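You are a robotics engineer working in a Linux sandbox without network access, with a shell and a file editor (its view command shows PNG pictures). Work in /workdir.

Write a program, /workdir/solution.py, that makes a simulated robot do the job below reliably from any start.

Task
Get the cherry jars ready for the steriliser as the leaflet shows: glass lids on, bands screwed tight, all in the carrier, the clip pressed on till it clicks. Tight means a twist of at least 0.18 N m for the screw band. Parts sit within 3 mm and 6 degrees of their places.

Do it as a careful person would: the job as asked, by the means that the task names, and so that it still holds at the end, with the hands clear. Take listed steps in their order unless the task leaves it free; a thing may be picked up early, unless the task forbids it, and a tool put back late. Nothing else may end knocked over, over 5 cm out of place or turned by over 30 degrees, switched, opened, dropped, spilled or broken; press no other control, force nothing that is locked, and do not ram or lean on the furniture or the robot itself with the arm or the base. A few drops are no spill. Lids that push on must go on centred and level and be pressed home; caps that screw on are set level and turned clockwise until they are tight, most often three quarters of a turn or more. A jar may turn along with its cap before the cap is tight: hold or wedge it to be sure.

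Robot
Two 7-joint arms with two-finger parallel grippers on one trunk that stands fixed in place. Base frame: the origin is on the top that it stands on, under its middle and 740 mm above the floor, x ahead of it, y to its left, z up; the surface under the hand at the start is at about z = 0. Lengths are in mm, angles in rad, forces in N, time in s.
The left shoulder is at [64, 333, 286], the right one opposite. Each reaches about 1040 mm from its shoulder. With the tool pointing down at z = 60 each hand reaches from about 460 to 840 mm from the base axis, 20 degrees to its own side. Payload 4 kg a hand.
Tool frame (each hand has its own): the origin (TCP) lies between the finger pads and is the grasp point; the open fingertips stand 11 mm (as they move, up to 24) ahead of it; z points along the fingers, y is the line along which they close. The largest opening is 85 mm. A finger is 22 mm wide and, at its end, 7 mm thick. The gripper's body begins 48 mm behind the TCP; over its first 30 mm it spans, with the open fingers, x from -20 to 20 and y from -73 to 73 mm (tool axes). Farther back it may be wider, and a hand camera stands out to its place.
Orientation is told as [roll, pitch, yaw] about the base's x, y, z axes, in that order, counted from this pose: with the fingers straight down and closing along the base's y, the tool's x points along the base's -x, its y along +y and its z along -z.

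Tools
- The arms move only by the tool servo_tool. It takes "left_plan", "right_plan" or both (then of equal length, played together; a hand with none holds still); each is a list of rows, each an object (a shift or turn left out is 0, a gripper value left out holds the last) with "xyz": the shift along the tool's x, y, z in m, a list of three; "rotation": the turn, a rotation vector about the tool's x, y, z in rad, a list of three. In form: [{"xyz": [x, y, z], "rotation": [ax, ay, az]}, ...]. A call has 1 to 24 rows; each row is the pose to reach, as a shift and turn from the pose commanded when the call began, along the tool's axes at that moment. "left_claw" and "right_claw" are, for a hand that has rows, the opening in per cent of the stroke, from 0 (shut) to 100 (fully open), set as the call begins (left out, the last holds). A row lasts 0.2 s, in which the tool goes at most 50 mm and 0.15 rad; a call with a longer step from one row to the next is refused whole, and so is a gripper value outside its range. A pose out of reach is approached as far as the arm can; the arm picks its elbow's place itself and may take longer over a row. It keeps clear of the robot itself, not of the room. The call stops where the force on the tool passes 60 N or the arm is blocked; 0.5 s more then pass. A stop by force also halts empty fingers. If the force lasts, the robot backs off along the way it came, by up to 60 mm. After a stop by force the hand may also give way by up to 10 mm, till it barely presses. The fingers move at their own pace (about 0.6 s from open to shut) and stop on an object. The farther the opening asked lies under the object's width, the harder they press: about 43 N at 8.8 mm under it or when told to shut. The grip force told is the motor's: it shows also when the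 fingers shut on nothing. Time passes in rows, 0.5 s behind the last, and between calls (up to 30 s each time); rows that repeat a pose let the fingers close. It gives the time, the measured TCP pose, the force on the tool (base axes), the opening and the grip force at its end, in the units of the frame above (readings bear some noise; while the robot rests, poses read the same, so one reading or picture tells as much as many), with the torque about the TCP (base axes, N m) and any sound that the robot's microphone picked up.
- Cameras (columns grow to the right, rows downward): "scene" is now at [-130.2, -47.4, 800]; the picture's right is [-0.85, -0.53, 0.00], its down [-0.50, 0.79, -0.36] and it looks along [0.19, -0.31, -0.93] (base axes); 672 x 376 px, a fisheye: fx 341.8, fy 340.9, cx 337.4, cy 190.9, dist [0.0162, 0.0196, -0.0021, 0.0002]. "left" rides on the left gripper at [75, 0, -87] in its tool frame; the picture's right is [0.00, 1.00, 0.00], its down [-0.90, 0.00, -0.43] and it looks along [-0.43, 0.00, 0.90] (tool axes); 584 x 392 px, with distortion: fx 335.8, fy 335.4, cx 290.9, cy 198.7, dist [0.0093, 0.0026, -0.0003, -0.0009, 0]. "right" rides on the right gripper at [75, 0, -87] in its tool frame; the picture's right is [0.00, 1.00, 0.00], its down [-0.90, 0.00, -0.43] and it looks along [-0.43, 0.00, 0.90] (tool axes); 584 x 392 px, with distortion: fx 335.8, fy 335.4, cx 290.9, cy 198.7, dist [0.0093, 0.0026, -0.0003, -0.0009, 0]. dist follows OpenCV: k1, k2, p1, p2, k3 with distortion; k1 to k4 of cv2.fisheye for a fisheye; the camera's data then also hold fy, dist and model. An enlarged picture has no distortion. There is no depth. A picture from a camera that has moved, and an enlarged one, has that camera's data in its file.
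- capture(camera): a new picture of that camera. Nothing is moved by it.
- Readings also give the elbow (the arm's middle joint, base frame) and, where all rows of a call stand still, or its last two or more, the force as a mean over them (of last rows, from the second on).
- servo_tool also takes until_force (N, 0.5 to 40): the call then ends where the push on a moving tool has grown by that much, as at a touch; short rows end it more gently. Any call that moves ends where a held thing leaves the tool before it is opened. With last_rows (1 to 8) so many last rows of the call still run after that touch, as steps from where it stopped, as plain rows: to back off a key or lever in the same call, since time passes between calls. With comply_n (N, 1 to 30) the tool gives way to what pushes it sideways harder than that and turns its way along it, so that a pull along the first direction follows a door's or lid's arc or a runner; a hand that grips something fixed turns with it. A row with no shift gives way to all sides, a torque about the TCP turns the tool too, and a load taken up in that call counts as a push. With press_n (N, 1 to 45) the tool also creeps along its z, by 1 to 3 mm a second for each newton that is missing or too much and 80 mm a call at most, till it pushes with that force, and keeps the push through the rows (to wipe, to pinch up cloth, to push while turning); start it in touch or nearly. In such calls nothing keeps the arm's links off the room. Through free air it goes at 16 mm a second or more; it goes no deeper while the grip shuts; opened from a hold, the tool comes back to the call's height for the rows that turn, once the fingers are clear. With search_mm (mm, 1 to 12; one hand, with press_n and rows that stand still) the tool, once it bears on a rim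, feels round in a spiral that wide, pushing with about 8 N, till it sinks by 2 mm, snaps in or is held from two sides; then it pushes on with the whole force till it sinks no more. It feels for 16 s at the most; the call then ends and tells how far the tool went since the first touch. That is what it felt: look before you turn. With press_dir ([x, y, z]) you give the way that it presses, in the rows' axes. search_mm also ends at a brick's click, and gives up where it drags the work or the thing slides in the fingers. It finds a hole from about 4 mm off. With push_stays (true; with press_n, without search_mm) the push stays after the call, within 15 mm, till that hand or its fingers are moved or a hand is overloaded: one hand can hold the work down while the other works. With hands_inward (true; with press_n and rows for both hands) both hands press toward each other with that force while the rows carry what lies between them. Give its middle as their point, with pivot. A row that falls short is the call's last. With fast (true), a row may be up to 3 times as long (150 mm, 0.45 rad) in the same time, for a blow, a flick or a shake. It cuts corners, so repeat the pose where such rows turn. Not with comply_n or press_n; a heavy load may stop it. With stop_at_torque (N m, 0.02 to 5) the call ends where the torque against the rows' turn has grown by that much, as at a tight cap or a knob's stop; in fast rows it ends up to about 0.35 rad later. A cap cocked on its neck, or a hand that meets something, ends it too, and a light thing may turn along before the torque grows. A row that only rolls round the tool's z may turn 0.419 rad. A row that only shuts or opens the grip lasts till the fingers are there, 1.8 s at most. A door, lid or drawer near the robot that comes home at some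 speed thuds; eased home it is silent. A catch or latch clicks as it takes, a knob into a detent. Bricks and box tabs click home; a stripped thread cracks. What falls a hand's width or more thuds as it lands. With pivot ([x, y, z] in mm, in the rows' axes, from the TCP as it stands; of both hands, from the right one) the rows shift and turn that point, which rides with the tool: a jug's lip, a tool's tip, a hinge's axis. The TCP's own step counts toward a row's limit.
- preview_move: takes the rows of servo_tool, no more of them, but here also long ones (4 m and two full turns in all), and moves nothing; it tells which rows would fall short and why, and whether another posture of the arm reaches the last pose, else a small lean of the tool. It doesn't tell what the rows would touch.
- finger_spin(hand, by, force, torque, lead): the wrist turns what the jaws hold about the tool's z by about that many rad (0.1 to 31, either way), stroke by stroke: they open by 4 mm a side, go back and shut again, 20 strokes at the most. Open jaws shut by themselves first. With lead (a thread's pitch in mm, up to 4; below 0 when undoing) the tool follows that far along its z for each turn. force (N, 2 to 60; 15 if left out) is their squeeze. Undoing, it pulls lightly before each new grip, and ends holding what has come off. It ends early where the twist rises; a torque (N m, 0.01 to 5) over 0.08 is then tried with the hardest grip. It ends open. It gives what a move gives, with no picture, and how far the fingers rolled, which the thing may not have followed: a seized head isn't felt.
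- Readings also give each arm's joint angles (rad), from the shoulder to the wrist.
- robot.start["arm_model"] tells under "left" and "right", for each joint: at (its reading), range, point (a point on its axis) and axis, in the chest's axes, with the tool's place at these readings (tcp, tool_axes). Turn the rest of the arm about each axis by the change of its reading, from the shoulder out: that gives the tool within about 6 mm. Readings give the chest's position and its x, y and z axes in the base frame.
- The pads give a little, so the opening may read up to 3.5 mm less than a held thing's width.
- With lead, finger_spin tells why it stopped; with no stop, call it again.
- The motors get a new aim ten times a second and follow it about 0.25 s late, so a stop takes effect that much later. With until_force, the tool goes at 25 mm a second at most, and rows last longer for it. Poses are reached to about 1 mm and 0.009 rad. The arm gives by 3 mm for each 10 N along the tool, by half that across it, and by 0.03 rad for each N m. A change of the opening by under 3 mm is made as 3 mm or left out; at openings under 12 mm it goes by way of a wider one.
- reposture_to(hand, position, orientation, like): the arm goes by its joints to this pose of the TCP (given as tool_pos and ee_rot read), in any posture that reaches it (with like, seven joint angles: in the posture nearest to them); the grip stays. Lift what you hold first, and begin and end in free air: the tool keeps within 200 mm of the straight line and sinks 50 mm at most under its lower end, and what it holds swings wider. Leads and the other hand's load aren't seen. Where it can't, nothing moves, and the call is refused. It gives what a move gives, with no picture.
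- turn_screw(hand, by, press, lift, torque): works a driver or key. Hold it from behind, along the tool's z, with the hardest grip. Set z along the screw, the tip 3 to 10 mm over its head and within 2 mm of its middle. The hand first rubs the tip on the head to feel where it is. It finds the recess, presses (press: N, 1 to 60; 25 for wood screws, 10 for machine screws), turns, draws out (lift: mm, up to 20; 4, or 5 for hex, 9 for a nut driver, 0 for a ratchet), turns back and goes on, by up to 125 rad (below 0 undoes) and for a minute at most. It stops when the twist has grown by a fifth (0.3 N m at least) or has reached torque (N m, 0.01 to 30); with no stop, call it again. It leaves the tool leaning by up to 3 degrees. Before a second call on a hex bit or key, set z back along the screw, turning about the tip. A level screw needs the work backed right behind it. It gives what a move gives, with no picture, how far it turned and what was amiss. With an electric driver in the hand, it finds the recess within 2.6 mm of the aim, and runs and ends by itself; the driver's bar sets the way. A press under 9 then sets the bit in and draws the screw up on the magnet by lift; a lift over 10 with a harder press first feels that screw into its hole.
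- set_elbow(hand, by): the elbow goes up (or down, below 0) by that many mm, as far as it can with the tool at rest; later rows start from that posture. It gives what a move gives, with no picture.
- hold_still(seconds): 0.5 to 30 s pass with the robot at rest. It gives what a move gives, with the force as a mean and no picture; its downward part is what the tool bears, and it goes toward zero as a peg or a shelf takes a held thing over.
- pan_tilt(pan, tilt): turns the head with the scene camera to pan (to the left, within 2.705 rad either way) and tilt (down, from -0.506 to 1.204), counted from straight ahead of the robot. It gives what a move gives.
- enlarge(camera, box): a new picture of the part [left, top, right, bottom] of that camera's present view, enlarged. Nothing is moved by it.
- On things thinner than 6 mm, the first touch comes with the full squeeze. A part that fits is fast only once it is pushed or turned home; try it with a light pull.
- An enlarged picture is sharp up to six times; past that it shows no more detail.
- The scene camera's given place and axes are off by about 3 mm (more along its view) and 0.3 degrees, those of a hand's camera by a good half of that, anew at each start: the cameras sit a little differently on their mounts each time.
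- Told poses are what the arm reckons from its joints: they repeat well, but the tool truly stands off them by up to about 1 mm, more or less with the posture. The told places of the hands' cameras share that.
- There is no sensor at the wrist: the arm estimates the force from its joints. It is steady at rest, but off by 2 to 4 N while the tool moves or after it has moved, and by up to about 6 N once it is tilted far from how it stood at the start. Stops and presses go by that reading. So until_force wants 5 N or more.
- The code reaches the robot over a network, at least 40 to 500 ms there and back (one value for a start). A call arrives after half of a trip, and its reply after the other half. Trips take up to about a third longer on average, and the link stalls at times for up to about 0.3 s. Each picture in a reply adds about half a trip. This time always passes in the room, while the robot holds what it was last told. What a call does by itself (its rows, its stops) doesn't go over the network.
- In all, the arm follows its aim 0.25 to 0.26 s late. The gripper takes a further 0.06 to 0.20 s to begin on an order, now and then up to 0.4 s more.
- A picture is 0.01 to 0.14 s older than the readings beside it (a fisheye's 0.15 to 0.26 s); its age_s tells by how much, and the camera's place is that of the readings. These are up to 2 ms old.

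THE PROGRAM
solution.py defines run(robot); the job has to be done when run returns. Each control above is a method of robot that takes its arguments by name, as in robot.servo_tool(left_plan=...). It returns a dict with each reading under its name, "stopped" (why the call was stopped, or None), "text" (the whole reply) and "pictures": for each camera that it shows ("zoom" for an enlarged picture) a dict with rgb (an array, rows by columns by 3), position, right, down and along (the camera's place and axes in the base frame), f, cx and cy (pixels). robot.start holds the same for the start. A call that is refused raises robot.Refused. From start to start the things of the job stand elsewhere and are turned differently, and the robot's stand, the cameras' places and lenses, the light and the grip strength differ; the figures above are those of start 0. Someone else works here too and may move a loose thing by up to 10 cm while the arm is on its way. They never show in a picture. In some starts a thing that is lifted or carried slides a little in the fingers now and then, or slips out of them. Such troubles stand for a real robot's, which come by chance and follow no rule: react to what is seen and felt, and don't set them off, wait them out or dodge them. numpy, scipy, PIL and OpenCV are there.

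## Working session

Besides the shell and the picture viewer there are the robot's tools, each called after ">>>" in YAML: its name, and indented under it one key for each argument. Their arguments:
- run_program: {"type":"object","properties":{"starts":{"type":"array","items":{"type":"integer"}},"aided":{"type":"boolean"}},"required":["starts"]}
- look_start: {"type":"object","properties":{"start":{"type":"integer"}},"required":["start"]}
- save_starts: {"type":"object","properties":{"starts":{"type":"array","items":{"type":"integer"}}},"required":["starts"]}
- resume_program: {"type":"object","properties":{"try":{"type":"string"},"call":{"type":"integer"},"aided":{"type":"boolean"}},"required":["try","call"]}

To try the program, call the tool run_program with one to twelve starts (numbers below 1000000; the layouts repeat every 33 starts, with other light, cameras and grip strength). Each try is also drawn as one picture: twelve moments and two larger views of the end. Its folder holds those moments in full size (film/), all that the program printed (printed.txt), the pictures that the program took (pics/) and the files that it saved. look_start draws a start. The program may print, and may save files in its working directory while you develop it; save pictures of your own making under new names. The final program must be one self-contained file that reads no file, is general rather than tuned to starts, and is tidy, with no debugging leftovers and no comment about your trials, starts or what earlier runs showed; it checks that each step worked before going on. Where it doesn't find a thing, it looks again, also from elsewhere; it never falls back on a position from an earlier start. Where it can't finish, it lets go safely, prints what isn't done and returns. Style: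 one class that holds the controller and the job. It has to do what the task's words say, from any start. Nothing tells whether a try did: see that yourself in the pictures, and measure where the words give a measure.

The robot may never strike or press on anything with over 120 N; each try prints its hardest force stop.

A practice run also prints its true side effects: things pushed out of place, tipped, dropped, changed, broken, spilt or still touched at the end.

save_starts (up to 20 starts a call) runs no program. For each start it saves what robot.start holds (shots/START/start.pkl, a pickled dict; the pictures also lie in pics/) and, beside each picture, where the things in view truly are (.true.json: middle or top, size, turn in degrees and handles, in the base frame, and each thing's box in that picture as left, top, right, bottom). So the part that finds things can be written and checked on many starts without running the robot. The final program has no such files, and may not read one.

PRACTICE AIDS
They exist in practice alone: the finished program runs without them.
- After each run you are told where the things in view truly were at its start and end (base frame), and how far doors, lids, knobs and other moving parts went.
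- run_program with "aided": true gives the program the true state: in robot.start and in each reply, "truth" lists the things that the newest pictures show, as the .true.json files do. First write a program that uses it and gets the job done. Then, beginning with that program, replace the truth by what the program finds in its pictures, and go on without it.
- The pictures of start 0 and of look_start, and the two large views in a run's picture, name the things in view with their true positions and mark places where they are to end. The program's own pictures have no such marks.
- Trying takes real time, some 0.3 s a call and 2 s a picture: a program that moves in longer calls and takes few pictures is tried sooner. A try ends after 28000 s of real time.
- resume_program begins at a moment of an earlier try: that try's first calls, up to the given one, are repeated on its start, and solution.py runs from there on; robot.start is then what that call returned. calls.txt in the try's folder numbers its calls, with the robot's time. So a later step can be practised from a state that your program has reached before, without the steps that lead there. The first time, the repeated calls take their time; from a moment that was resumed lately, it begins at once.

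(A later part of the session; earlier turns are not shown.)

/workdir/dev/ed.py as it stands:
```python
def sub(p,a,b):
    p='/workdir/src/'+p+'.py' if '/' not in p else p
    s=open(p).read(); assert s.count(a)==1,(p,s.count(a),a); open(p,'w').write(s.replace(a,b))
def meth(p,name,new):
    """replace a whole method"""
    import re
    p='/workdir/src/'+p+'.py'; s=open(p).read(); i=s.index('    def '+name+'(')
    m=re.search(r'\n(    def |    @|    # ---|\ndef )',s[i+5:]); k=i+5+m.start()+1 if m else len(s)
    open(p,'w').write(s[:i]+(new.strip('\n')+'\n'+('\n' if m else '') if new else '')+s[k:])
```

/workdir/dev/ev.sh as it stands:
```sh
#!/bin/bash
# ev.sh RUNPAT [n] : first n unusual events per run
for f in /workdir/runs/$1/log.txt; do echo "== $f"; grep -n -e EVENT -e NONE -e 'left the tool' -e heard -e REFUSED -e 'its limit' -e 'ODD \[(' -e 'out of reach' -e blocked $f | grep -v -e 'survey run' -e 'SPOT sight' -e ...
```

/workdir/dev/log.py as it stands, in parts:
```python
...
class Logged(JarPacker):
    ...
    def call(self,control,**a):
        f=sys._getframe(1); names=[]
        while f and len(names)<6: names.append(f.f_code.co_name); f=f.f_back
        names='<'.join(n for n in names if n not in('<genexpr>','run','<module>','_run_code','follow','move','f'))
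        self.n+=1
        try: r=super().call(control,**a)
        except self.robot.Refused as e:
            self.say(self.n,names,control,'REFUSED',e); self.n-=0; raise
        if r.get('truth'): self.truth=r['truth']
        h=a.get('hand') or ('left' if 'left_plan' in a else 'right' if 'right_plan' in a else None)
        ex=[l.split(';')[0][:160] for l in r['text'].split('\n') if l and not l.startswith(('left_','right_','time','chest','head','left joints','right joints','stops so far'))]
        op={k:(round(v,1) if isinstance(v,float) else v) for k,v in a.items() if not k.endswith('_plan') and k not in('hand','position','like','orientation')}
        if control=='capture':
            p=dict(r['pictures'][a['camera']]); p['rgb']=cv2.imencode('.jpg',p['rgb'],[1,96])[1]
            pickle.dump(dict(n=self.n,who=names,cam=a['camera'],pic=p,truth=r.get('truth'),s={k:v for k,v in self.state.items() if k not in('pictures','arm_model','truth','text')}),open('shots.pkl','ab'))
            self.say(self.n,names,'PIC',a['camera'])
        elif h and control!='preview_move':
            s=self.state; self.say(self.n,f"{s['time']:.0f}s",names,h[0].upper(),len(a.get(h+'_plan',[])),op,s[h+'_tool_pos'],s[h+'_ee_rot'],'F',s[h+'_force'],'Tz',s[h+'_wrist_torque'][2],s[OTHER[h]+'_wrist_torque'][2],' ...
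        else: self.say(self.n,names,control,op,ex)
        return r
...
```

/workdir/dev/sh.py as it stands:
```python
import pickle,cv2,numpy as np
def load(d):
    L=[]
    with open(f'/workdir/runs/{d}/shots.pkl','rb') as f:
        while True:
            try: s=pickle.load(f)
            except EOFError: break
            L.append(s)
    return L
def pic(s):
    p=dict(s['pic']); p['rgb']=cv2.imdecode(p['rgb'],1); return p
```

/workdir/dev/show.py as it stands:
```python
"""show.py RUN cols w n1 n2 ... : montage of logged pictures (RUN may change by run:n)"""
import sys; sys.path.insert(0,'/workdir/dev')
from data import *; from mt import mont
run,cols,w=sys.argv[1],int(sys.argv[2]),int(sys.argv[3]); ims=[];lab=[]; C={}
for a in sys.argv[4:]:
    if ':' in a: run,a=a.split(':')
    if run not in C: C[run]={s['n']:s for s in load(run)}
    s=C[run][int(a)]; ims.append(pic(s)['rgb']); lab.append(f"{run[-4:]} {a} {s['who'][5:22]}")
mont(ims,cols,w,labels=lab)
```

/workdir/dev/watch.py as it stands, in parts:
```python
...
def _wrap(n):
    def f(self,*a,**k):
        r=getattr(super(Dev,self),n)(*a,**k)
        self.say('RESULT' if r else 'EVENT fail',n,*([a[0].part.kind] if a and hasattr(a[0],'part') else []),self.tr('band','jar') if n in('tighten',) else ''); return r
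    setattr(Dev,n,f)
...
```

View /workdir/dev/t.jpg

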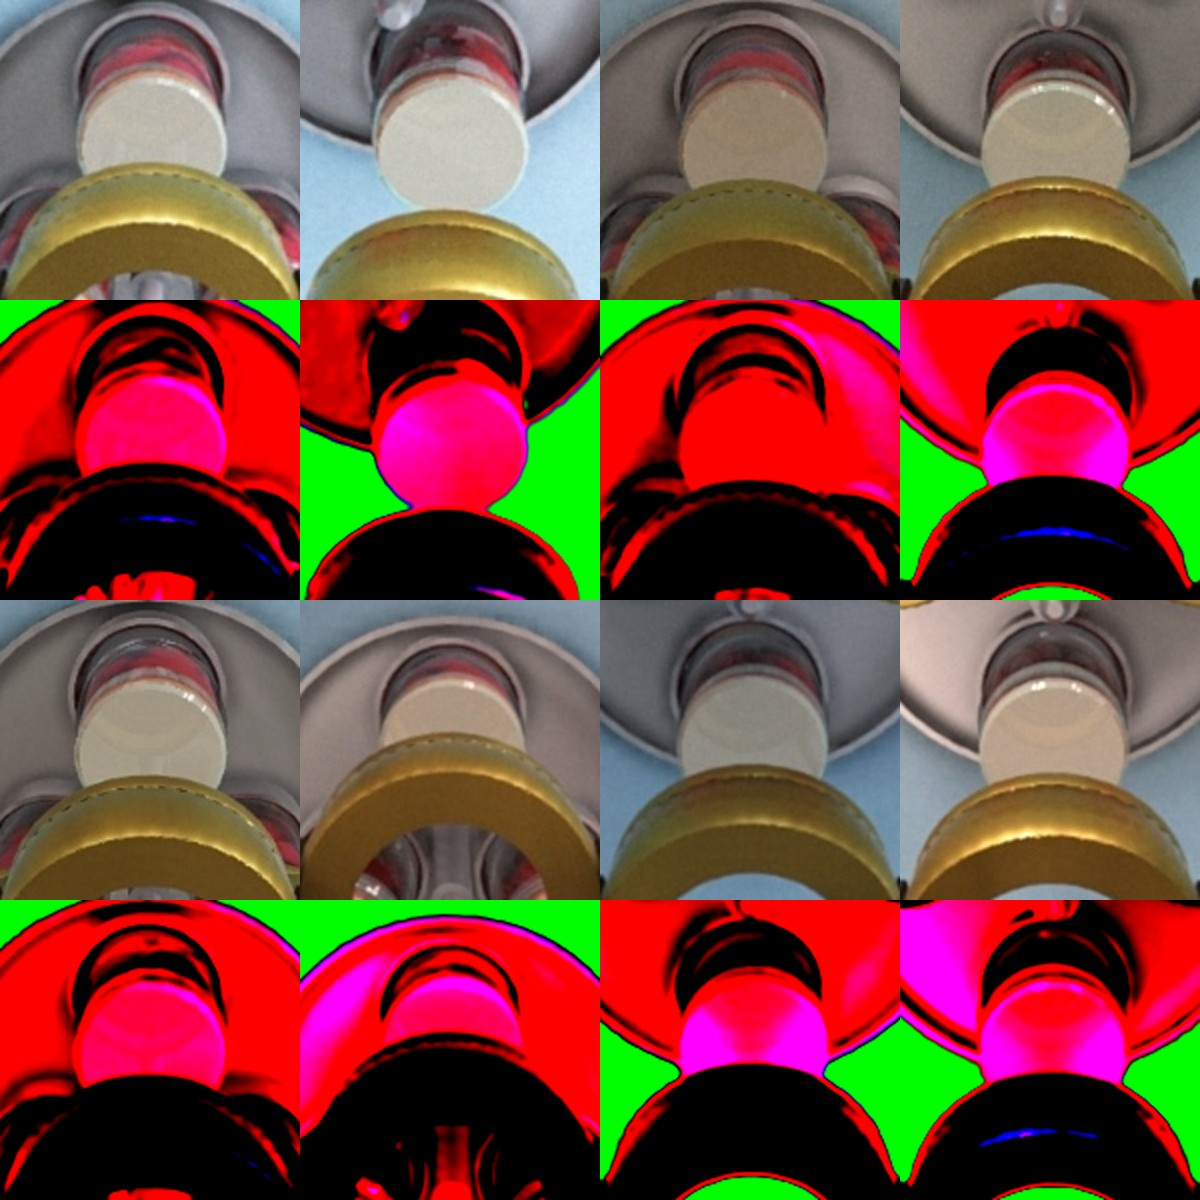

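>>> run_program:
  starts: [116,117,118,119,120,121,122,123,124,125,126,127]
  aided: true

```text
start 116: the program ran to its end; ended at 1930 s after 1359 calls; force stops 0; side effects: none; picture: runs/026_start116/film.png
truly, at the start (base frame, mm): jar carrier middle [192.0, -15.0, 57.0], turned 167.0 degrees; cherry jar middle [461.0, 247.0, 39.0], turned -42.0 degrees; glass lid middle [444.0, -314.0, 7.0], turned -136.0 degrees; cherry jar middle [379.0, 116.0, 39.0], turned -45.0 degrees; glass lid middle [307.0, -272.0, 7.0], turned -20.0 degrees; cherry jar middle [347.0, -6.0, 39.0], turned -96.0 degrees; glass lid middle [452.0, -189.0, 7.0], turned -56.0 degrees; screw band middle [107.0, -205.0, 11.0], turned -127.0 degrees; screw band middle [315.0, -160.0, 11.0], turned -141.0 degrees; screw band middle [250.0, -391.0, 11.0], turned -129.0 degrees; spring clip middle [445.0, -58.0, 14.0], turned -114.0 degrees; jar leaflet middle [643.0, -129.0, 133.0], turned -102.0 degrees
truly, at the end (base frame, mm): jar carrier middle [193.0, -15.0, 57.0], turned 167.0 degrees; cherry jar middle [182.0, -62.0, 43.0], turned -171.0 degrees; glass lid middle [238.0, -3.0, 83.0], turned -157.0 degrees; cherry jar middle [159.0, 18.0, 43.0], turned -137.0 degrees; glass lid middle [181.0, -62.0, 83.0], turned -101.0 degrees; cherry jar middle [238.0, -3.0, 43.0], turned -168.0 degrees; glass lid middle [159.0, 17.0, 83.0], turned 174.0 degrees; screw band middle [159.0, 18.0, 81.0], turned -62.0 degrees; screw band middle [182.0, -62.0, 81.0], turned -32.0 degrees; screw band middle [238.0, -3.0, 81.0], turned 30.0 degrees; spring clip middle [193.0, -15.0, 107.0], turned -144.0 degrees

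start 117: the program ran to its end; ended at 1499 s after 922 calls; force stops 0; side effects: none; picture: runs/026_start117/film.png
truly, at the start (base frame, mm): jar carrier middle [349.0, -91.0, 57.0], turned -39.0 degrees; cherry jar middle [342.0, 131.0, 39.0], turned -128.0 degrees; glass lid middle [298.0, -471.0, 7.0], turned -60.0 degrees; cherry jar middle [232.0, 165.0, 39.0], turned 153.0 degrees; glass lid middle [405.0, -269.0, 7.0], turned -7.0 degrees; cherry jar middle [467.0, 187.0, 39.0], turned 96.0 degrees; glass lid middle [324.0, -314.0, 7.0], turned -68.0 degrees; screw band middle [224.0, -368.0, 11.0], turned -76.0 degrees; screw band middle [402.0, -438.0, 11.0], turned -25.0 degrees; screw band middle [494.0, -416.0, 11.0], turned -143.0 degrees; spring clip middle [503.0, -270.0, 14.0], turned -86.0 degrees; jar leaflet middle [658.0, -56.0, 133.0], turned -85.0 degrees
truly, at the end (base frame, mm): jar carrier middle [350.0, -90.0, 57.0], turned -39.0 degrees; cherry jar middle [304.0, -83.0, 43.0], turned 97.0 degrees; glass lid middle [368.0, -134.0, 83.0], turned -93.0 degrees; cherry jar middle [380.0, -52.0, 43.0], turned 38.0 degrees; glass lid middle [380.0, -51.0, 83.0], turned -51.0 degrees; cherry jar middle [368.0, -134.0, 43.0], turned -22.0 degrees; glass lid middle [303.0, -83.0, 83.0], turned -148.0 degrees; screw band middle [368.0, -134.0, 81.0], turned 9.0 degrees; screw band middle [380.0, -52.0, 81.0], turned 98.0 degrees; screw band middle [304.0, -83.0, 81.0], turned -44.0 degrees; spring clip middle [350.0, -90.0, 107.0], turned -55.0 degrees; jar leaflet middle [663.0, -63.0, 133.0], turned -85.0 degrees; domed lid middle [342.0, 570.0, 18.0], turned -86.0 degrees

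start 118: the program ran to its end; ended at 1454 s after 775 calls; force stops 0; side effects: none; picture: runs/026_start118/film.png
truly, at the start (base frame, mm): jar carrier middle [148.0, 176.0, 57.0], turned 125.0 degrees; cherry jar middle [130.0, -20.0, 39.0], turned 120.0 degrees; glass lid middle [165.0, -155.0, 7.0], turned 40.0 degrees; cherry jar middle [-118.0, 294.0, 39.0], turned -154.0 degrees; glass lid middle [86.0, -164.0, 7.0], turned 128.0 degrees; cherry jar middle [-89.0, 391.0, 39.0], turned 133.0 degrees; glass lid middle [149.0, -275.0, 7.0], turned 152.0 degrees; screw band middle [307.0, -141.0, 11.0], turned 3.0 degrees; screw band middle [264.0, 21.0, 11.0], turned -118.0 degrees; screw band middle [286.0, -259.0, 11.0], turned -73.0 degrees; spring clip middle [409.0, -74.0, 14.0], turned -79.0 degrees; jar leaflet middle [356.0, 243.0, 133.0], turned -58.0 degrees
truly, at the end (base frame, mm): jar carrier middle [148.0, 177.0, 57.0], turned 125.0 degrees; cherry jar middle [190.0, 157.0, 43.0], turned -68.0 degrees; glass lid middle [109.0, 149.0, 83.0], turned 154.0 degrees; cherry jar middle [109.0, 149.0, 43.0], turned 4.0 degrees; glass lid middle [190.0, 157.0, 83.0], turned -53.0 degrees; cherry jar middle [145.0, 225.0, 43.0], turned -103.0 degrees; glass lid middle [145.0, 226.0, 83.0], turned 81.0 degrees; screw band middle [109.0, 149.0, 81.0], turned 20.0 degrees; screw band middle [190.0, 157.0, 81.0], turned -117.0 degrees; screw band middle [145.0, 225.0, 88.0], turned -158.0 degrees; spring clip middle [409.0, -74.0, 14.0], turned -79.0 degrees; jar leaflet middle [356.0, 243.0, 133.0], turned -58.0 degrees
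Not finished: a band could not be screwed tight. Left to do: 1 clip(s) to put in place, 2 band(s) to tighten, the clip to press on.

start 119: the program ran to its end; ended at 2311 s after 1766 calls; force stops 0; side effects: none; picture: runs/026_start119/film.png
truly, at the start (base frame, mm): jar carrier middle [246.0, -37.0, 57.0], turned -60.0 degrees; cherry jar middle [401.0, 146.0, 39.0], turned 15.0 degrees; glass lid middle [272.0, -363.0, 7.0], turned -140.0 degrees; cherry jar middle [316.0, 159.0, 39.0], turned -53.0 degrees; glass lid middle [156.0, -295.0, 7.0], turned -157.0 degrees; cherry jar middle [218.0, 138.0, 39.0], turned 40.0 degrees; glass lid middle [296.0, -229.0, 7.0], turned -98.0 degrees; screw band middle [427.0, -83.0, 11.0], turned 170.0 degrees; screw band middle [542.0, -369.0, 11.0], turned 34.0 degrees; screw band middle [426.0, -375.0, 11.0], turned -139.0 degrees; spring clip middle [435.0, -263.0, 14.0], turned -4.0 degrees; jar leaflet middle [588.0, 32.0, 133.0], turned -87.0 degrees
truly, at the end (base frame, mm): jar carrier middle [246.0, -37.0, 57.0], turned -60.0 degrees; cherry jar middle [289.0, -12.0, 43.0], turned 15.0 degrees; glass lid middle [205.0, -14.0, 83.0], turned -156.0 degrees; cherry jar middle [206.0, -14.0, 43.0], turned -74.0 degrees; glass lid middle [289.0, -11.0, 83.0], turned -133.0 degrees; cherry jar middle [245.0, -86.0, 43.0], turned -64.0 degrees; glass lid middle [245.0, -85.0, 83.0], turned -179.0 degrees; screw band middle [289.0, -12.0, 88.0], turned 158.0 degrees; screw band middle [245.0, -86.0, 81.0], turned 169.0 degrees; screw band middle [206.0, -14.0, 81.0], turned 67.0 degrees; spring clip middle [435.0, -263.0, 14.0], turned -4.0 degrees
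Not finished: a band could not be screwed tight. Left to do: 1 clip(s) to put in place, 2 band(s) to tighten, the clip to press on.

start 120: the program ran to its end; ended at 2974 s after 2274 calls; force stops 0; side effects: none; picture: runs/026_start120/film.png
truly, at the start (base frame, mm): jar carrier middle [366.0, 85.0, 57.0], turned 175.0 degrees; cherry jar middle [185.0, 44.0, 39.0], turned -7.0 degrees; glass lid middle [290.0, -112.0, 7.0], turned -149.0 degrees; cherry jar middle [191.0, 302.0, 39.0], turned -6.0 degrees; glass lid middle [260.0, -390.0, 7.0], turned -72.0 degrees; cherry jar middle [405.0, 307.0, 39.0], turned 162.0 degrees; glass lid middle [313.0, -222.0, 7.0], turned -27.0 degrees; screw band middle [545.0, -309.0, 11.0], turned 137.0 degrees; screw band middle [226.0, -301.0, 11.0], turned 37.0 degrees; screw band middle [388.0, -305.0, 11.0], turned 103.0 degrees; spring clip middle [454.0, -183.0, 14.0], turned -172.0 degrees; jar leaflet middle [665.0, 45.0, 133.0], turned -86.0 degrees
truly, at the end (base frame, mm): jar carrier middle [365.0, 87.0, 57.0], turned 175.0 degrees; cherry jar middle [362.0, 40.0, 43.0], turned -108.0 degrees; glass lid middle [362.0, 40.0, 83.0], turned 136.0 degrees; cherry jar middle [326.0, 115.0, 43.0], turned -109.0 degrees; glass lid middle [407.0, 109.0, 83.0], turned -83.0 degrees; cherry jar middle [407.0, 109.0, 43.0], turned 39.0 degrees; glass lid middle [326.0, 115.0, 83.0], turned 133.0 degrees; screw band middle [407.0, 109.0, 81.0], turned -102.0 degrees; screw band middle [326.0, 115.0, 81.0], turned 9.0 degrees; screw band middle [362.0, 40.0, 81.0], turned -138.0 degrees; spring clip middle [454.0, -183.0, 14.0], turned -172.0 degrees
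Not finished: a band could not be screwed tight. Left to do: 1 clip(s) to put in place, 1 band(s) to tighten, the clip to press on.

start 121: the program ran to its end; ended at 1351 s after 932 calls; force stops 0; side effects: none; picture: runs/026_start121/film.png
truly, at the start (base frame, mm): jar carrier middle [325.0, 140.0, 57.0], turned -87.0 degrees; cherry jar middle [100.0, 181.0, 39.0], turned 82.0 degrees; glass lid middle [283.0, -4.0, 7.0], turned -101.0 degrees; cherry jar middle [364.0, 297.0, 39.0], turned -41.0 degrees; glass lid middle [306.0, -141.0, 7.0], turned 139.0 degrees; cherry jar middle [390.0, 434.0, 39.0], turned -77.0 degrees; glass lid middle [141.0, -201.0, 7.0], turned 16.0 degrees; screw band middle [89.0, 27.0, 11.0], turned -164.0 degrees; screw band middle [464.0, 140.0, 11.0], turned 99.0 degrees; screw band middle [444.0, -264.0, 11.0], turned -142.0 degrees; spring clip middle [434.0, -76.0, 14.0], turned 27.0 degrees; jar leaflet middle [615.0, 152.0, 133.0], turned -83.0 degrees
truly, at the end (base frame, mm): jar carrier middle [325.0, 140.0, 57.0], turned -87.0 degrees; cherry jar middle [373.0, 143.0, 43.0], turned -50.0 degrees; glass lid middle [305.0, 97.0, 83.0], turned -84.0 degrees; cherry jar middle [298.0, 181.0, 43.0], turned -148.0 degrees; glass lid middle [374.0, 143.0, 83.0], turned 65.0 degrees; cherry jar middle [304.0, 96.0, 43.0], turned -134.0 degrees; glass lid middle [298.0, 181.0, 83.0], turned -20.0 degrees; screw band middle [304.0, 96.0, 81.0], turned 51.0 degrees; screw band middle [373.0, 143.0, 81.0], turned 129.0 degrees; screw band middle [298.0, 181.0, 81.0], turned -20.0 degrees; spring clip middle [325.0, 140.0, 107.0], turned 42.0 degrees; jar leaflet middle [616.0, 156.0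, 133.0], turned -82.0 degrees

start 122: the program ran to its end; ended at 1333 s after 840 calls; force stops 0; side effects: none; picture: runs/026_start122/film.png
truly, at the start (base frame, mm): jar carrier middle [374.0, -25.0, 57.0], turned -70.0 degrees; cherry jar middle [220.0, 166.0, 39.0], turned 2.0 degrees; glass lid middle [192.0, 29.0, 7.0], turned -72.0 degrees; cherry jar middle [320.0, 328.0, 39.0], turned -34.0 degrees; glass lid middle [251.0, -382.0, 7.0], turned -34.0 degrees; cherry jar middle [328.0, 173.0, 39.0], turned 143.0 degrees; glass lid middle [341.0, -258.0, 7.0], turned 7.0 degrees; screw band middle [149.0, -182.0, 11.0], turned 53.0 degrees; screw band middle [221.0, -283.0, 11.0], turned -171.0 degrees; screw band middle [432.0, -254.0, 11.0], turned -155.0 degrees; spring clip middle [567.0, -267.0, 14.0], turned -102.0 degrees; jar leaflet middle [603.0, 34.0, 133.0], turned -88.0 degrees
truly, at the end (base frame, mm): jar carrier middle [374.0, -25.0, 57.0], turned -70.0 degrees; cherry jar middle [418.0, -9.0, 43.0], turned -129.0 degrees; glass lid middle [338.0, 7.0, 83.0], turned 159.0 degrees; cherry jar middle [366.0, -73.0, 43.0], turned -158.0 degrees; glass lid middle [418.0, -8.0, 83.0], turned -66.0 degrees; cherry jar middle [337.0, 7.0, 43.0], turned 14.0 degrees; glass lid middle [366.0, -73.0, 83.0], turned -77.0 degrees; screw band middle [337.0, 7.0, 81.0], turned 130.0 degrees; screw band middle [418.0, -9.0, 81.0], turned -90.0 degrees; screw band middle [366.0, -73.0, 81.0], turned -60.0 degrees; spring clip middle [374.0, -25.0, 107.0], turned -71.0 degrees; jar leaflet middle [613.0, 30.0, 133.0], turned -91.0 degrees; domed lid middle [392.0, 643.0, 18.0], turned -90.0 degrees

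start 123: the program ran to its end; ended at 638 s after 231 calls; force stops 0; side effects: none; picture: runs/026_start123/film.png
truly, at the start (base frame, mm): jar carrier middle [271.0, -65.0, 57.0], turned 146.0 degrees; cherry jar middle [511.0, -7.0, 39.0], turned -128.0 degrees; glass lid middle [246.0, -424.0, 7.0], turned -78.0 degrees; cherry jar middle [197.0, 118.0, 39.0], turned -168.0 degrees; glass lid middle [95.0, -139.0, 7.0], turned 95.0 degrees; cherry jar middle [559.0, 117.0, 39.0], turned 34.0 degrees; glass lid middle [164.0, -357.0, 7.0], turned 86.0 degrees; screw band middle [473.0, -101.0, 11.0], turned -74.0 degrees; screw band middle [261.0, -535.0, 11.0], turned -86.0 degrees; screw band middle [391.0, -442.0, 11.0], turned 70.0 degrees; spring clip middle [321.0, -283.0, 14.0], turned 39.0 degrees; jar leaflet middle [649.0, -179.0, 133.0], turned -98.0 degrees
truly, at the end (base frame, mm): jar carrier middle [271.0, -65.0, 57.0], turned 146.0 degrees; cherry jar middle [511.0, -7.0, 39.0], turned -128.0 degrees; glass lid middle [246.0, -424.0, 7.0], turned -78.0 degrees; cherry jar middle [249.0, -23.0, 43.0], turned 174.0 degrees; glass lid middle [95.0, -139.0, 7.0], turned 95.0 degrees; cherry jar middle [319.0, -67.0, 43.0], turned 31.0 degrees; glass lid middle [164.0, -357.0, 7.0], turned 86.0 degrees; screw band middle [473.0, -101.0, 11.0], turned -74.0 degrees; screw band middle [261.0, -535.0, 11.0], turned -86.0 degrees; screw band middle [391.0, -442.0, 11.0], turned 70.0 degrees; spring clip middle [321.0, -283.0, 14.0], turned 39.0 degrees
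Not finished: a jar could not be found, reached or seated. Left to do: 1 jar(s) to put in place, 3 lid(s) to put in place, 3 band(s) to put in place, 1 clip(s) to put in place, 3 band(s) to tighten, the clip to press on.

start 124: the program ran to its end; ended at 1339 s after 874 calls; force stops 0; side effects: none; picture: runs/026_start124/film.png
truly, at the start (base frame, mm): jar carrier middle [300.0, 2.0, 57.0], turned -88.0 degrees; cherry jar middle [123.0, 175.0, 39.0], turned 105.0 degrees; glass lid middle [197.0, -198.0, 7.0], turned -82.0 degrees; cherry jar middle [240.0, 357.0, 39.0], turned -31.0 degrees; glass lid middle [334.0, -174.0, 7.0], turned 53.0 degrees; cherry jar middle [305.0, 266.0, 39.0], turned -74.0 degrees; glass lid middle [127.0, -244.0, 7.0], turned 97.0 degrees; screw band middle [513.0, -309.0, 11.0], turned -173.0 degrees; screw band middle [411.0, 179.0, 11.0], turned 68.0 degrees; screw band middle [422.0, -341.0, 11.0], turned -21.0 degrees; spring clip middle [465.0, -178.0, 14.0], turned -3.0 degrees; jar leaflet middle [605.0, 58.0, 133.0], turned -79.0 degrees
truly, at the end (base frame, mm): jar carrier middle [300.0, 3.0, 57.0], turned -87.0 degrees; cherry jar middle [347.0, 6.0, 43.0], turned -38.0 degrees; glass lid middle [347.0, 6.0, 83.0], turned -160.0 degrees; cherry jar middle [278.0, -39.0, 43.0], turned -155.0 degrees; glass lid middle [278.0, -39.0, 83.0], turned -31.0 degrees; cherry jar middle [273.0, 44.0, 43.0], turned -166.0 degrees; glass lid middle [272.0, 44.0, 83.0], turned 46.0 degrees; screw band middle [273.0, 44.0, 81.0], turned -33.0 degrees; screw band middle [347.0, 6.0, 81.0], turned 107.0 degrees; screw band middle [278.0, -39.0, 81.0], turned 86.0 degrees; spring clip middle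 [300.0, 3.0, 107.0], turned -11.0 degrees; jar leaflet middle [605.0, 58.0, 133.0], turned -79.0 degrees

start 125: the program ran to its end; ended at 2014 s after 1512 calls; force stops 0; side effects: none; picture: runs/026_start125/film.png
truly, at the start (base frame, mm): jar carrier middle [272.0, 100.0, 57.0], turned -67.0 degrees; cherry jar middle [386.0, 428.0, 39.0], turned -57.0 degrees; glass lid middle [448.0, 13.0, 7.0], turned 57.0 degrees; cherry jar middle [272.0, 325.0, 39.0], turned 21.0 degrees; glass lid middle [241.0, -76.0, 7.0], turned 112.0 degrees; cherry jar middle [430.0, 270.0, 39.0], turned 127.0 degrees; glass lid middle [281.0, -157.0, 7.0], turned -13.0 degrees; screw band middle [361.0, -71.0, 11.0], turned -168.0 degrees; screw band middle [338.0, -234.0, 11.0], turned 19.0 degrees; screw band middle [72.0, -213.0, 11.0], turned 96.0 degrees; spring clip middle [587.0, -182.0, 14.0], turned 120.0 degrees; jar leaflet middle [606.0, 126.0, 133.0], turned -83.0 degrees
truly, at the end (base frame, mm): jar carrier middle [271.0, 101.0, 57.0], turned -66.0 degrees; cherry jar middle [234.0, 129.0, 43.0], turned 153.0 degrees; glass lid middle [316.0, 122.0, 83.0], turned -29.0 degrees; cherry jar middle [266.0, 54.0, 43.0], turned -57.0 degrees; glass lid middle [266.0, 54.0, 83.0], turned 46.0 degrees; cherry jar middle [315.0, 122.0, 43.0], turned 17.0 degrees; glass lid middle [234.0, 129.0, 83.0], turned -92.0 degrees; screw band middle [266.0, 54.0, 81.0], turned -90.0 degrees; screw band middle [315.0, 122.0, 81.0], turned 107.0 degrees; screw band middle [234.0, 129.0, 81.0], turned -150.0 degrees; spring clip middle [271.0, 101.0, 107.0], turned 165.0 degrees; jar leaflet middle [613.0, 111.0, 133.0], turned -84.0 degrees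; scrap dish middle [207.0, 584.0, 11.0], turned -82.0 degrees; knurled nut middle [121.0, 703.0, 6.0], turned -82.0 degrees; crank middle [116.0, 587.0, 17.0], turned -82.0 degrees

start 126: the program ran to its end; ended at 691 s after 399 calls; force stops 0; side effects: none; picture: runs/026_start126/film.png
truly, at the start (base frame, mm): jar carrier middle [149.0, -201.0, 57.0], turned -49.0 degrees; cherry jar middle [-62.0, -119.0, 39.0], turned -155.0 degrees; glass lid middle [550.0, -309.0, 7.0], turned -78.0 degrees; cherry jar middle [-32.0, 130.0, 39.0], turned 101.0 degrees; glass lid middle [289.0, -341.0, 7.0], turned -123.0 degrees; cherry jar middle [221.0, -7.0, 39.0], turned -122.0 degrees; screw band middle [318.0, -87.0, 11.0], turned 171.0 degrees; screw band middle [248.0, -488.0, 11.0], turned 24.0 degrees; screw band middle [433.0, -339.0, 11.0], turned -133.0 degrees; spring clip middle [361.0, -252.0, 14.0], turned -44.0 degrees; jar leaflet middle [441.0, 31.0, 133.0], turned -49.0 degrees
truly, at the end (base frame, mm): jar carrier middle [149.0, -201.0, 57.0], turned -49.0 degrees; cherry jar middle [103.0, -187.0, 43.0], turned -129.0 degrees; glass lid middle [103.0, -187.0, 83.0], turned -4.0 degrees; cherry jar middle [159.0, -248.0, 43.0], turned -22.0 degrees; glass lid middle [185.0, -170.0, 83.0], turned -142.0 degrees; cherry jar middle [185.0, -170.0, 43.0], turned -127.0 degrees; glass lid middle [159.0, -247.0, 83.0], turned 179.0 degrees; screw band middle [185.0, -170.0, 88.0], turned 150.0 degrees; screw band middle [103.0, -187.0, 88.0], turned 172.0 degrees; screw band middle [159.0, -248.0, 88.0], turned -151.0 degrees; spring clip middle [361.0, -252.0, 14.0], turned -44.0 degrees
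Not finished: a band could not be screwed tight. Left to do: 1 clip(s) to put in place, 3 band(s) to tighten, the clip to press on.

start 127: the program ran to its end; ended at 1694 s after 1303 calls; force stops 0; side effects: none; picture: runs/026_start127/film.png
truly, at the start (base frame, mm): jar carrier middle [388.0, -154.0, 57.0], turned 102.0 degrees; cherry jar middle [209.0, 35.0, 39.0], turned 92.0 degrees; glass lid middle [187.0, -116.0, 7.0], turned -98.0 degrees; cherry jar middle [278.0, 122.0, 39.0], turned 24.0 degrees; glass lid middle [153.0, -287.0, 7.0], turned 173.0 degrees; cherry jar middle [479.0, 40.0, 39.0], turned -102.0 degrees; glass lid middle [212.0, -204.0, 7.0], turned -73.0 degrees; screw band middle [23.0, -456.0, 11.0], turned -74.0 degrees; screw band middle [231.0, -345.0, 11.0], turned 139.0 degrees; spring clip middle [412.0, -399.0, 14.0], turned -96.0 degrees; jar leaflet middle [617.0, -227.0, 133.0], turned -100.0 degrees
truly, at the end (base frame, mm): jar carrier middle [387.0, -150.0, 57.0], turned 103.0 degrees; cherry jar middle [340.0, -162.0, 43.0], turned 89.0 degrees; glass lid middle [340.0, -163.0, 83.0], turned -86.0 degrees; cherry jar middle [419.0, -186.0, 43.0], turned 7.0 degrees; glass lid middle [401.0, -103.0, 83.0], turned 155.0 degrees; cherry jar middle [401.0, -103.0, 43.0], turned 159.0 degrees; glass lid middle [419.0, -186.0, 83.0], turned -59.0 degrees; screw band middle [401.0, -103.0, 81.0], turned -180.0 degrees; screw band middle [340.0, -162.0, 88.0], turned 64.0 degrees; screw band middle [419.0, -186.0, 88.0], turned 167.0 degrees; spring clip middle [412.0, -399.0, 14.0], turned -96.0 degrees; domed lid middle [439.0, 451.0, 18.0], turned -98.0 degrees; knurled nut middle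 [299.0, 460.0, 6.0], turned -98.0 degrees
Not finished: a band could not be screwed tight. Left to do: 1 clip(s) to put in place, 3 band(s) to tighten, the clip to press on.
```

```bash
cd /workdir; for f in runs/026_*/log.txt; do echo "${f:14:3}: $(grep -e 'EVENT fail' -e 'left the tool' -e 'RESULT twist' -e REFUSED -e 'out of reach' $f | sed -e 's/.*left the tool.*/SLIP/' -e 's/EVENT fail //' -e 's/\[.*//' -e 's/RESULT twist/OK/' | cut -c1-30| tr '\n' ',')"; done; grep -m1 -B14 -A40 'roll<twist' runs/026_start116/log.txt | cut -c1-200 | sed 's/<tighten<screw//'
```

```text
116: take jar ,SLIP,put lid ,twist ,tighten ,OK ,SLIP,tighten ,twist ,tighten ,SLIP,tighten ,OK ,twist ,tighten ,OK ,
117: OK ,twist ,tighten ,OK ,OK ,
118: sight jar ,sight jar ,take lid ,put lid ,OK ,tighten ,tighten ,tighten ,tighten ,
119: sight jar ,twist ,tighten ,634 894s call<grip<twist<tight,OK ,twist ,tighten ,twist ,tighten ,twist ,tighten ,twist ,tighten ,
120: OK ,twist ,tighten ,twist ,tighten ,twist ,tighten ,OK ,SLIP,twist ,SLIP,tighten ,twist ,SLIP,tighten ,twist ,SLIP,tighten ,twist ,tighten ,
121: OK ,555 821s call<grip<twist<tight,twist ,tighten ,OK ,OK ,
122: take lid ,OK ,OK ,OK ,
123: 
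124: sight jar ,SLIP,put lid ,OK ,495 808s call<grip<twist<tight,twist ,tighten ,OK ,OK ,
125: 203 370s call<run_down<screw L,204 371s call<rise<travel<send,twist ,tighten ,twist ,tighten ,OK ,twist ,tighten ,OK ,twist ,tighten ,OK ,
126: take band ,248 call<swing<travel<send rep,250 call<swing<travel<send rep,252 call<swing<travel<send rep,254 call<swing<travel<send rep,257 call<swing<travel<send rep,259 call<swing<travel<send rep,run_down ,290 call<swing<travel<send rep,291 call<swing<travel<send rep,293 call<swing<travel<send rep,294 call<swing<travel<send rep,295 call<swing<travel<send rep,296 call<swing<travel<send rep,run_down ,327 call<swing<travel<send rep,328 call<swing<travel<send rep,330 call<swing<travel<send rep,331 call<swing<travel<send rep,332 call<swing<travel<send rep,333 call<swing<travel<send rep,run_down ,364 call<swing<travel<send rep,365 call<swing<travel<send rep,367 call<swing<travel<send rep,368 call<swing<travel<send rep,369 call<swing<travel<send rep,370 call<swing<travel<send rep,run_down ,
127: 95 call<swing<travel<send<appr,97 call<swing<travel<send<appr,99 call<swing<travel<send<appr,take band ,twist ,tighten ,twist ,tighten ,854 1179s call<grip<twist<tigh,twist ,tighten ,twist ,tighten ,
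256 484s call<swing<travel<tighten L 0 {} [446.9, 391.9, 270.7] [0.635, 0.209, 2.356] F [-0.4, 2.6, 0.9] Tz 0.08 0.01 w 64.4 
257 489s call<swing<travel<tighten L 0 {} [338.1, 55.5, 179.4] [-0.007, 1.281, 0.518] F [0.2, 1.1, 2.0] Tz -0.24 0.01 w 64.4 
258 call<reachable preview_move {} ['every row is in reach']
259 call<look PIC right
SPOT find_top band ok con 0.69 col 1.00 moved [-0.3, -0.2] true ([0.7, 0.2, -0.5], 0, 45.0)
260 490s call<grip L 1 {'left_claw': 82.4} [338.3, 55.6, 179.9] [-0.007, 1.281, 0.518] F [0.5, 0.9, 1.1] Tz -0.27 0.03 w 70.4 
261 491s call R 2 {'right_claw': 75.3} [239.1, -2.0, 133.2] [-0.004, -0.001, 0.101] F [0.0, -2.0, 3.2] Tz 0.04 -0.27 w 63.2 
262 493s call<feel<tighten R 6 {'until_force': 8} [239.2, -2.2, 97.4] [-0.004, -0.001, 0.101] F [1.1, -2.5, 4.1] Tz 0.14 -0.26 w 63.2 
263 495s call<grip R 1 {'right_claw': 0.0} [239.1, -2.1, 97.8] [-0.005, -0.001, 0.101] F [0.6, -2.4, 3.9] Tz 0.11 -0.26 w 54.1 
264 496s call R 2 {} [239.1, -2.1, 97.8] [-0.005, -0.001, 0.101] F [0.6, -2.4, 3.9] Tz 0.11 -0.25 w 54.1 
265 496s call<roll R 1 {} [239.3, -2.2, 97.8] [-0.005, -0.002, 0.349] F [-0.6, -1.8, 1.7] Tz 0.3 -0.26 w 54.1 
266 502s call<feel<tighten L 21 {'until_force': 8} [296.0, 31.0, 65.7] [-0.007, 1.283, 0.518] F [-0.5, -0.3, 2.3] Tz -0.39 0.29 w 70.4 
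267 505s call<feel<tighten L 11 {'until_force': 8} [242.0, -0.0, 47.0] [-0.009, 1.281, 0.517] F [1.2, 1.1, 1.0] Tz -0.35 0.29 w 70.4 
268 507s call<grip L 1 {'left_claw': 0.0} [243.0, -0.5, 47.2] [-0.01, 1.281, 0.515] F [0.3, -0.1, 1.6] Tz -0.46 0.38 w 51.2 
269 508s call<roll<twist<tighten R 10 {'stop_at_torque': 0.3} [238.8, -1.6, 97.7] [0.0, 0.0, 0.127] F [-1.1, -1.9, 3.4] Tz 0.05 -0.48 w 53.2 ['stopped in row 6 (right hand): the torque grew by the amo
270 509s call<roll<twist<tighten R 1 {} [238.5, -1.4, 97.7] [0.0, 0.0, 0.112] F [-0.6, 0.0, 1.8] Tz 0.35 -0.82 w 53.2 
271 510s call<roll<twist<tighten R 1 {} [238.3, -1.3, 97.7] [0.0, 0.0, 0.094] F [-1.5, -1.1, 1.7] Tz 0.53 -1.12 w 53.2 
272 511s call<roll<twist<tighten R 1 {} [238.3, -1.3, 97.7] [0.0, 0.0, 0.072] F [-0.6, -1.8, 1.1] Tz 0.8 -1.31 w 53.2 
273 512s call<roll<twist<tighten R 1 {} [238.6, -1.3, 97.7] [0.0, 0.0, 0.042] F [-1.3, -2.3, 2.2] Tz 1.01 -1.49 w 53.2 
274 512s call<roll<twist<tighten R 1 {} [238.6, -1.2, 97.7] [0.0, 0.0, 0.021] F [0.2, -1.9, 1.5] Tz 1.18 -1.6 w 53.2 
275 513s call<roll<twist<tighten R 1 {} [238.3, -1.1, 97.7] [0.0, 0.0, -0.007] F [1.2, -2.1, 2.3] Tz 1.23 -1.73 w 53.2 
276 514s call<roll<twist<tighten R 1 {} [238.4, -1.4, 97.7] [0.0, 0.0, -0.035] F [0.4, -0.2, 1.9] Tz 1.41 -1.71 w 53.2 
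277 515s call<roll<twist<tighten R 1 {} [238.1, -1.2, 97.7] [0.0, 0.0, -0.068] F [-0.4, -1.4, 2.2] Tz 1.35 -1.79 w 53.2 
278 516s call<roll<twist<tighten R 1 {} [238.5, -1.3, 97.7] [0.0, 0.0, -0.093] F [-0.6, 0.9, 1.3] Tz 1.2 -1.76 w 53.2 
279 517s call<grip<twist<tighten R 1 {'right_claw': 75.3} [238.6, -1.5, 97.6] [0.0, 0.0, -0.138] F [0.8, -1.6, 0.7] Tz 0.04 -0.56 w 64.4 
280 518s call<twist<tighten R 5 {} [239.2, -2.4, 97.9] [0.003, -0.004, 0.363] F [0.6, -1.9, 1.2] Tz 0.09 -0.55 w 64.4 
281 520s call<grip<twist<tighten R 1 {'right_claw': 0.0} [238.8, -2.1, 98.1] [0.003, -0.002, 0.361] F [-0.7, -0.2, 0.4] Tz 0.05 -0.41 w 54.4 
282 521s call<roll<twist<tighten R 10 {'stop_at_torque': 0.3} [238.5, -1.5, 98.0] [0.005, 0.0, 0.353] F [-1.0, -1.2, 1.2] Tz -0.01 -0.32 w 54.4 ['stopped in row 2 (right hand): the torque grew by the 
283 522s call<roll<twist<tighten R 1 {} [238.3, -1.2, 98.1] [0.004, 0.002, 0.339] F [-0.4, -1.8, 1.6] Tz 0.52 -0.85 w 54.4 
284 522s call<roll<twist<tighten R 1 {} [238.0, -1.2, 98.0] [0.005, 0.002, 0.321] F [-0.3, -1.8, 2.0] Tz 0.81 -1.17 w 54.4 
285 523s call<roll<twist<tighten R 1 {} [238.8, -1.3, 98.0] [0.005, 0.0, 0.292] F [0.1, -0.4, 0.3] Tz 1.12 -1.53 w 54.7 
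286 524s call<roll<twist<tighten R 1 {} [238.2, -1.2, 98.0] [0.001, 0.001, 0.262] F [0.4, -2.1, 0.8] Tz 1.19 -1.57 w 54.7 
287 525s call<roll<twist<tighten R 1 {} [238.3, -1.1, 97.9] [0.002, 0.002, 0.225] F [0.5, -1.5, 1.8] Tz 0.96 -1.47 w 54.7 
288 525s call<roll<twist<tighten R 1 {} [238.1, -1.1, 97.8] [0.002, 0.003, 0.197] F [-0.6, -2.0, 1.3] Tz 0.97 -1.41 w 54.7 
289 526s call<roll<twist<tighten R 1 {} [239.4, -1.3, 98.0] [0.002, 0.004, 0.166] F [-0.9, -2.7, 1.1] Tz 0.75 -1.3 w 54.7 
290 527s call<roll<twist<tighten R 1 {} [239.1, -1.5, 98.0] [0.002, 0.002, 0.126] F [-0.3, -1.7, 1.6] Tz 0.72 -1.19 w 54.7 
291 528s call<roll<twist<tighten R 1 {} [238.9, -1.3, 98.0] [0.002, 0.002, 0.101] F [-0.6, -2.2, 1.8] Tz 0.55 -1.11 w 54.7 
292 528s call<roll<twist<tighten R 1 {} [238.7, -1.3, 97.7] [0.002, 0.002, 0.063] F [-0.7, -2.4, 1.2] Tz 0.36 -1.0 w 54.4 
293 529s call<roll<twist<tighten R 1 {} [238.9, -1.3, 97.7] [0.002, 0.002, 0.026] F [-0.4, -0.7, 1.6] Tz 0.55 -0.88 w 54.1 
294 530s call<roll<twist<tighten R 1 {} [239.1, -1.4, 97.7] [0.002, 0.002, -0.007] F [0.0, -1.2, 1.0] Tz 0.1 -0.69 w 53.6 
295 531s call<roll<twist<tighten R 1 {} [238.9, -1.3, 97.8] [0.002, 0.002, -0.033] F [-0.8, -2.1, 1.4] Tz 0.17 -0.84 w 53.6 
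296 532s call<roll<twist<tighten R 1 {} [238.7, -1.2, 97.8] [0.002, 0.002, -0.052] F [-1.0, -2.2, 1.5] Tz 0.62 -1.1 w 53.2 
297 532s call<roll<twist<tighten R 1 {} [238.3, -1.6, 97.8] [0.002, 0.002, -0.079] F [-0.7, 0.4, 1.5] Tz 0.77 -1.32 w 53.2 
298 533s call<roll<twist<tighten R 1 {} [238.5, -1.4, 97.8] [0.002, 0.002, -0.098] F [-2.2, -1.3, 1.4] Tz 1.02 -1.54 w 53.2 
299 534s call<roll<twist<tighten R 1 {} [238.3, -1.4, 97.8] [0.003, 0.002, -0.12] F [-0.3, -0.4, 0.2] Tz 1.42 -1.83 w 53.2 
300 535s call<grip<twist<tighten R 1 {'right_claw': 75.3} [238.4, -1.6, 97.7] [0.002, 0.002, -0.155] F [-0.6, -2.1, 0.4] Tz 0.11 -0.55 w 64.4 
301 536s call<twist<tighten R 5 {} [239.9, -2.3, 98.0] [0.002, 0.0, 0.354] F [-0.5, -1.6, 1.5] Tz 0.17 -0.57 w 64.4 
302 538s call<grip<twist<tighten R 1 {'right_claw': 0.0} [239.2, -1.9, 98.6] [0.004, 0.001, 0.353] F [0.5, 0.4, 1.3] Tz -0.17 -0.55 w 54.4 
303 539s call<roll<twist<tighten R 10 {'stop_at_torque': 0.3} [238.5, -1.7, 98.4] [0.005, 0.0, 0.346] F [-1.1, -1.2, 1.2] Tz 0.01 -0.46 w 54.4 ['stopped in row 2 (right hand): the torque grew by the a
304 539s call<roll<twist<tighten R 1 {} [238.3, -1.6, 98.4] [0.005, 0.0, 0.332] F [0.3, -1.3, 0.1] Tz 0.34 -0.8 w 54.4 
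305 540s call<roll<twist<tighten R 1 {} [238.5, -1.8, 98.4] [0.005, 0.0, 0.314] F [-1.6, 0.2, 0.4] Tz 0.91 -1.32 w 54.4 
306 541s call<roll<twist<tighten R 1 {} [238.2, -1.4, 98.3] [0.005, 0.0, 0.292] F [-2.5, -0.9, 1.3] Tz 1.14 -1.59 w 54.4 
307 542s call<roll<twist<tighten R 1 {} [238.5, -1.3, 98.3] [0.003, 0.0, 0.26] F [-0.7, -1.7, 0.1] Tz 1.13 -1.49 w 54.4 
308 542s call<roll<twist<tighten R 1 {} [238.2, -1.7, 98.2] [0.003, 0.002, 0.228] F [-0.8, -0.9, 0.4] Tz 1.04 -1.39 w 54.7 
309 543s call<roll<twist<tighten R 1 {} [238.3, -1.5, 98.1] [0.004, 0.001, 0.189] F [0.3, -1.8, 1.0] Tz 0.87 -1.31 w 54.7 
```

```bash
cd /workdir && sed -i "s/'follow','move','f'))/'follow','move','f','call'))/; s/len(names)<6/len(names)<7/" dev/log.py; grep -h heard runs/026_*/log.txt | sed 's/.*heard/heard/' | cut -c1-20 | sort | uniq -c; grep -h -m1 REFUSED runs/026_start1{19,25,26,27}/log.txt | cut -c1-420; grep -B3 -m1 REFUSED runs/026_start125/log.txt | cut -c1-200;  grep -B4 -m1 REFUSED runs/026_start126/log.txt | cut -c1-200; echo; grep -h -B2 -A1 'left the tool' runs/026_start116/log.txt | cut -c1-230;  grep -h 'left the tool' runs/026_start12[04]/log.txt | cut -c1-200; grep TABLE runs/026_start123/log.txt | sed -n '1p;4p' | cut -c1-500
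python - <<'E'
import sys; sys.path.insert(0,'/workdir/dev')
from sh import load
for st in(117,121,122,125):
    last=None
    for s in load(f'026_start{st}'):
        for t in s['truth'] or []:
            if t['name']=='jar leaflet':
                if last and t['centre']!=last[1]: print(st,last,'->',s['n'],t['centre'])
                last=s['n'],t['centre']
E
```

```text
      6 heard: snap']
      1 heard: thud', 'stopp
248 call<swing<travel<send reposture_to REFUSED it found no way there; nothing moved
95 call<swing<travel<send<approach reposture_to REFUSED it found no way there; nothing moved
247 call<look<confirm<put PIC left
SPOT confirm band ok con 0.68 col 1.00 moved [0.3, 0.2] true ([-1.3, -0.5, 0.5], 0, -151.0)
RESULT confirm 
RESULT put band 
248 call<swing<travel<send reposture_to REFUSED it found no way there; nothing moved

RESULT take lid 
126 243s call<rise<put<fetch R 1 {} [443.7, -313.8, 42.7] [0.0, 0.0, -0.522] F [-0.4, -1.5, -0.4] Tz -0.18 0.1 w 45.6 
127 244s call<put<fetch R 18 {} [444.0, -313.8, 46.7] [-0.002, 0.0, -0.522] F [-0.4, -2.3, -0.5] Tz -0.04 0.1 w 6.8 ['stopped in row 1 (right hand): the held thing left the tool']
128 245s call<grip<put<fetch R 1 {'right_claw': 68.2} [444.0, -313.7, 46.6] [-0.002, 0.0, -0.522] F [-0.5, -2.3, -0.4] Tz -0.05 0.1 w 58.0 
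--
604 938s call<feel<tighten R 6 {'until_force': 8} [157.2, 18.8, 98.2] [0.0, -0.002, -0.944] F [-0.5, -3.5, 2.2] Tz 0.32 -0.2 w 64.4 
605 939s call<grip<tighten<screw R 1 {'right_claw': 0.0} [157.2, 18.8, 98.2] [0.0, -0.002, -0.944] F [-0.2, -3.2, 2.3] Tz 0.3 -0.18 w 54.1 
606 940s call<tighten<screw R 13 {} [157.6, 18.3, 202.2] [0.007, 0.002, -0.915] F [-0.9, -1.6, 2.0] Tz 0.23 -0.18 w 0.0 ['stopped in row 4 (right hand): the held thing left the tool']
607 942s call<grip<tighten<screw R 1 {'right_claw': 75.3} [157.6, 18.4, 202.6] [0.005, 0.0, -0.916] F [-1.0, -1.7, 1.9] Tz 0.07 -0.17 w 64.4 
--
909 1310s call<feel<tighten L 6 {'until_force': 8} [158.2, 16.2, 97.9] [0.0, 0.003, -0.748] F [0.6, 1.4, 1.2] Tz 0.06 0.13 w 63.6 
910 1312s call<grip<tighten<screw L 1 {'left_claw': 0.0} [158.2, 16.3, 98.0] [0.0, 0.003, -0.748] F [0.6, 1.4, 1.4] Tz 0.07 0.1 w 54.7 
911 1313s call<tighten<screw L 4 {} [157.7, 17.2, 203.8] [0.002, -0.004, -0.748] F [0.0, 0.5, -1.3] Tz 0.03 0.11 w 0.0 ['stopped in row 4 (left hand): the held thing left the tool']
912 1315s call<grip<tighten<screw L 1 {'left_claw': 75.3} [157.5, 16.9, 203.9] [0.003, -0.002, -0.748] F [0.1, -0.1, -1.0] Tz 0.02 0.13 w 63.9 
1429 1930s call<roll<twist<tighten R 1 {} [322.1, 117.5, 154.8] [-0.02, 0.0, -0.97] F [0.3, 0.2, 1.9] Tz -0.03 -0.67 w 0.0 ['stopped in row 1 (right hand): the held thing left the tool']
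1433 1935s call<grip<tighten<screw L 1 {'left_claw': 82.4} [323.8, 120.9, 69.7] [0.021, 1.262, 1.499] F [0.2, 1.3, 1.5] Tz -0.56 0.08 w 70.7 ['stopped in row 1 (right hand): the held thing left the to
1699 2253s call<grip<tighten<screw L 1 {'left_claw': 82.4} [320.6, 120.6, 77.3] [-0.009, 1.295, 1.452] F [0.5, -0.4, 3.1] Tz -0.63 0.06 w 69.9 ['stopped in row 1 (right hand): the held thing left the 
1966 2580s call<grip<tighten<screw L 1 {'left_claw': 82.4} [321.7, 120.7, 75.8] [0.007, 1.302, 1.458] F [0.3, 1.2, 2.0] Tz -0.57 0.12 w 70.3 ['stopped in row 1 (right hand): the held thing left the to
111 215s call<put<fetch L 15 {} [241.7, -163.5, 162.8] [-0.002, 0.007, 0.005] F [-1.1, 1.0, 0.7] Tz 0.05 -0.06 w 0.0 ['heard: thud', 'stopped in row 7 (left hand): the held thing left the tool']
TABLE 5 4s car [ 2.7388e+02 -6.4740e+01 -6.0000e-02] [('band', [476.0, -105.0], 0.82), ('band', [395.0, -447.0], 0.8), ('clip', [325.0, -287.0], 0.64), ('jar', [203.0, 117.0], 0.63), ('jar', [565.0, 118.0], 0.63), ('lid', [247.0, -425.0], 0.56), ('lid', [165.0, -358.0], 0.55), ('lid', [100.0, -143.0], 0.52), ('band', [262.0, -536.0], 0.52)] [[675.99, 630.74, -0.14, 230.0], [564.14, -164.82, -0.12, 215.0]] 27
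TABLE 17 14s car [ 2.7388e+02 -6.4740e+01 -6.0000e-02] [('band', [476.0, -105.0], 0.83), ('band', [395.0, -447.0], 0.8), ('clip', [325.0, -287.0], 0.65), ('jar', [203.0, 116.0], 0.64), ('jar', [565.0, 118.0], 0.63), ('lid', [247.0, -425.0], 0.56), ('lid', [165.0, -358.0], 0.55), ('lid', [96.0, -140.0], 0.54), ('band', [262.0, -536.0], 0.52)] [[677.62, 634.71, -0.14, 225.0], [563.91, -165.63, -0.12, 215.0]] 32
117 (215, [658.0, -56.0, 133.0]) -> 351 [663.0, -63.0, 133.0]
121 (214, [615.0, 152.0, 133.0]) -> 392 [616.0, 156.0, 133.0]
122 (646, [603.0, 34.0, 133.0]) -> 815 [613.0, 30.0, 133.0]
125 (817, [606.0, 126.0, 133.0]) -> 1038 [613.0, 111.0, 133.0]
```

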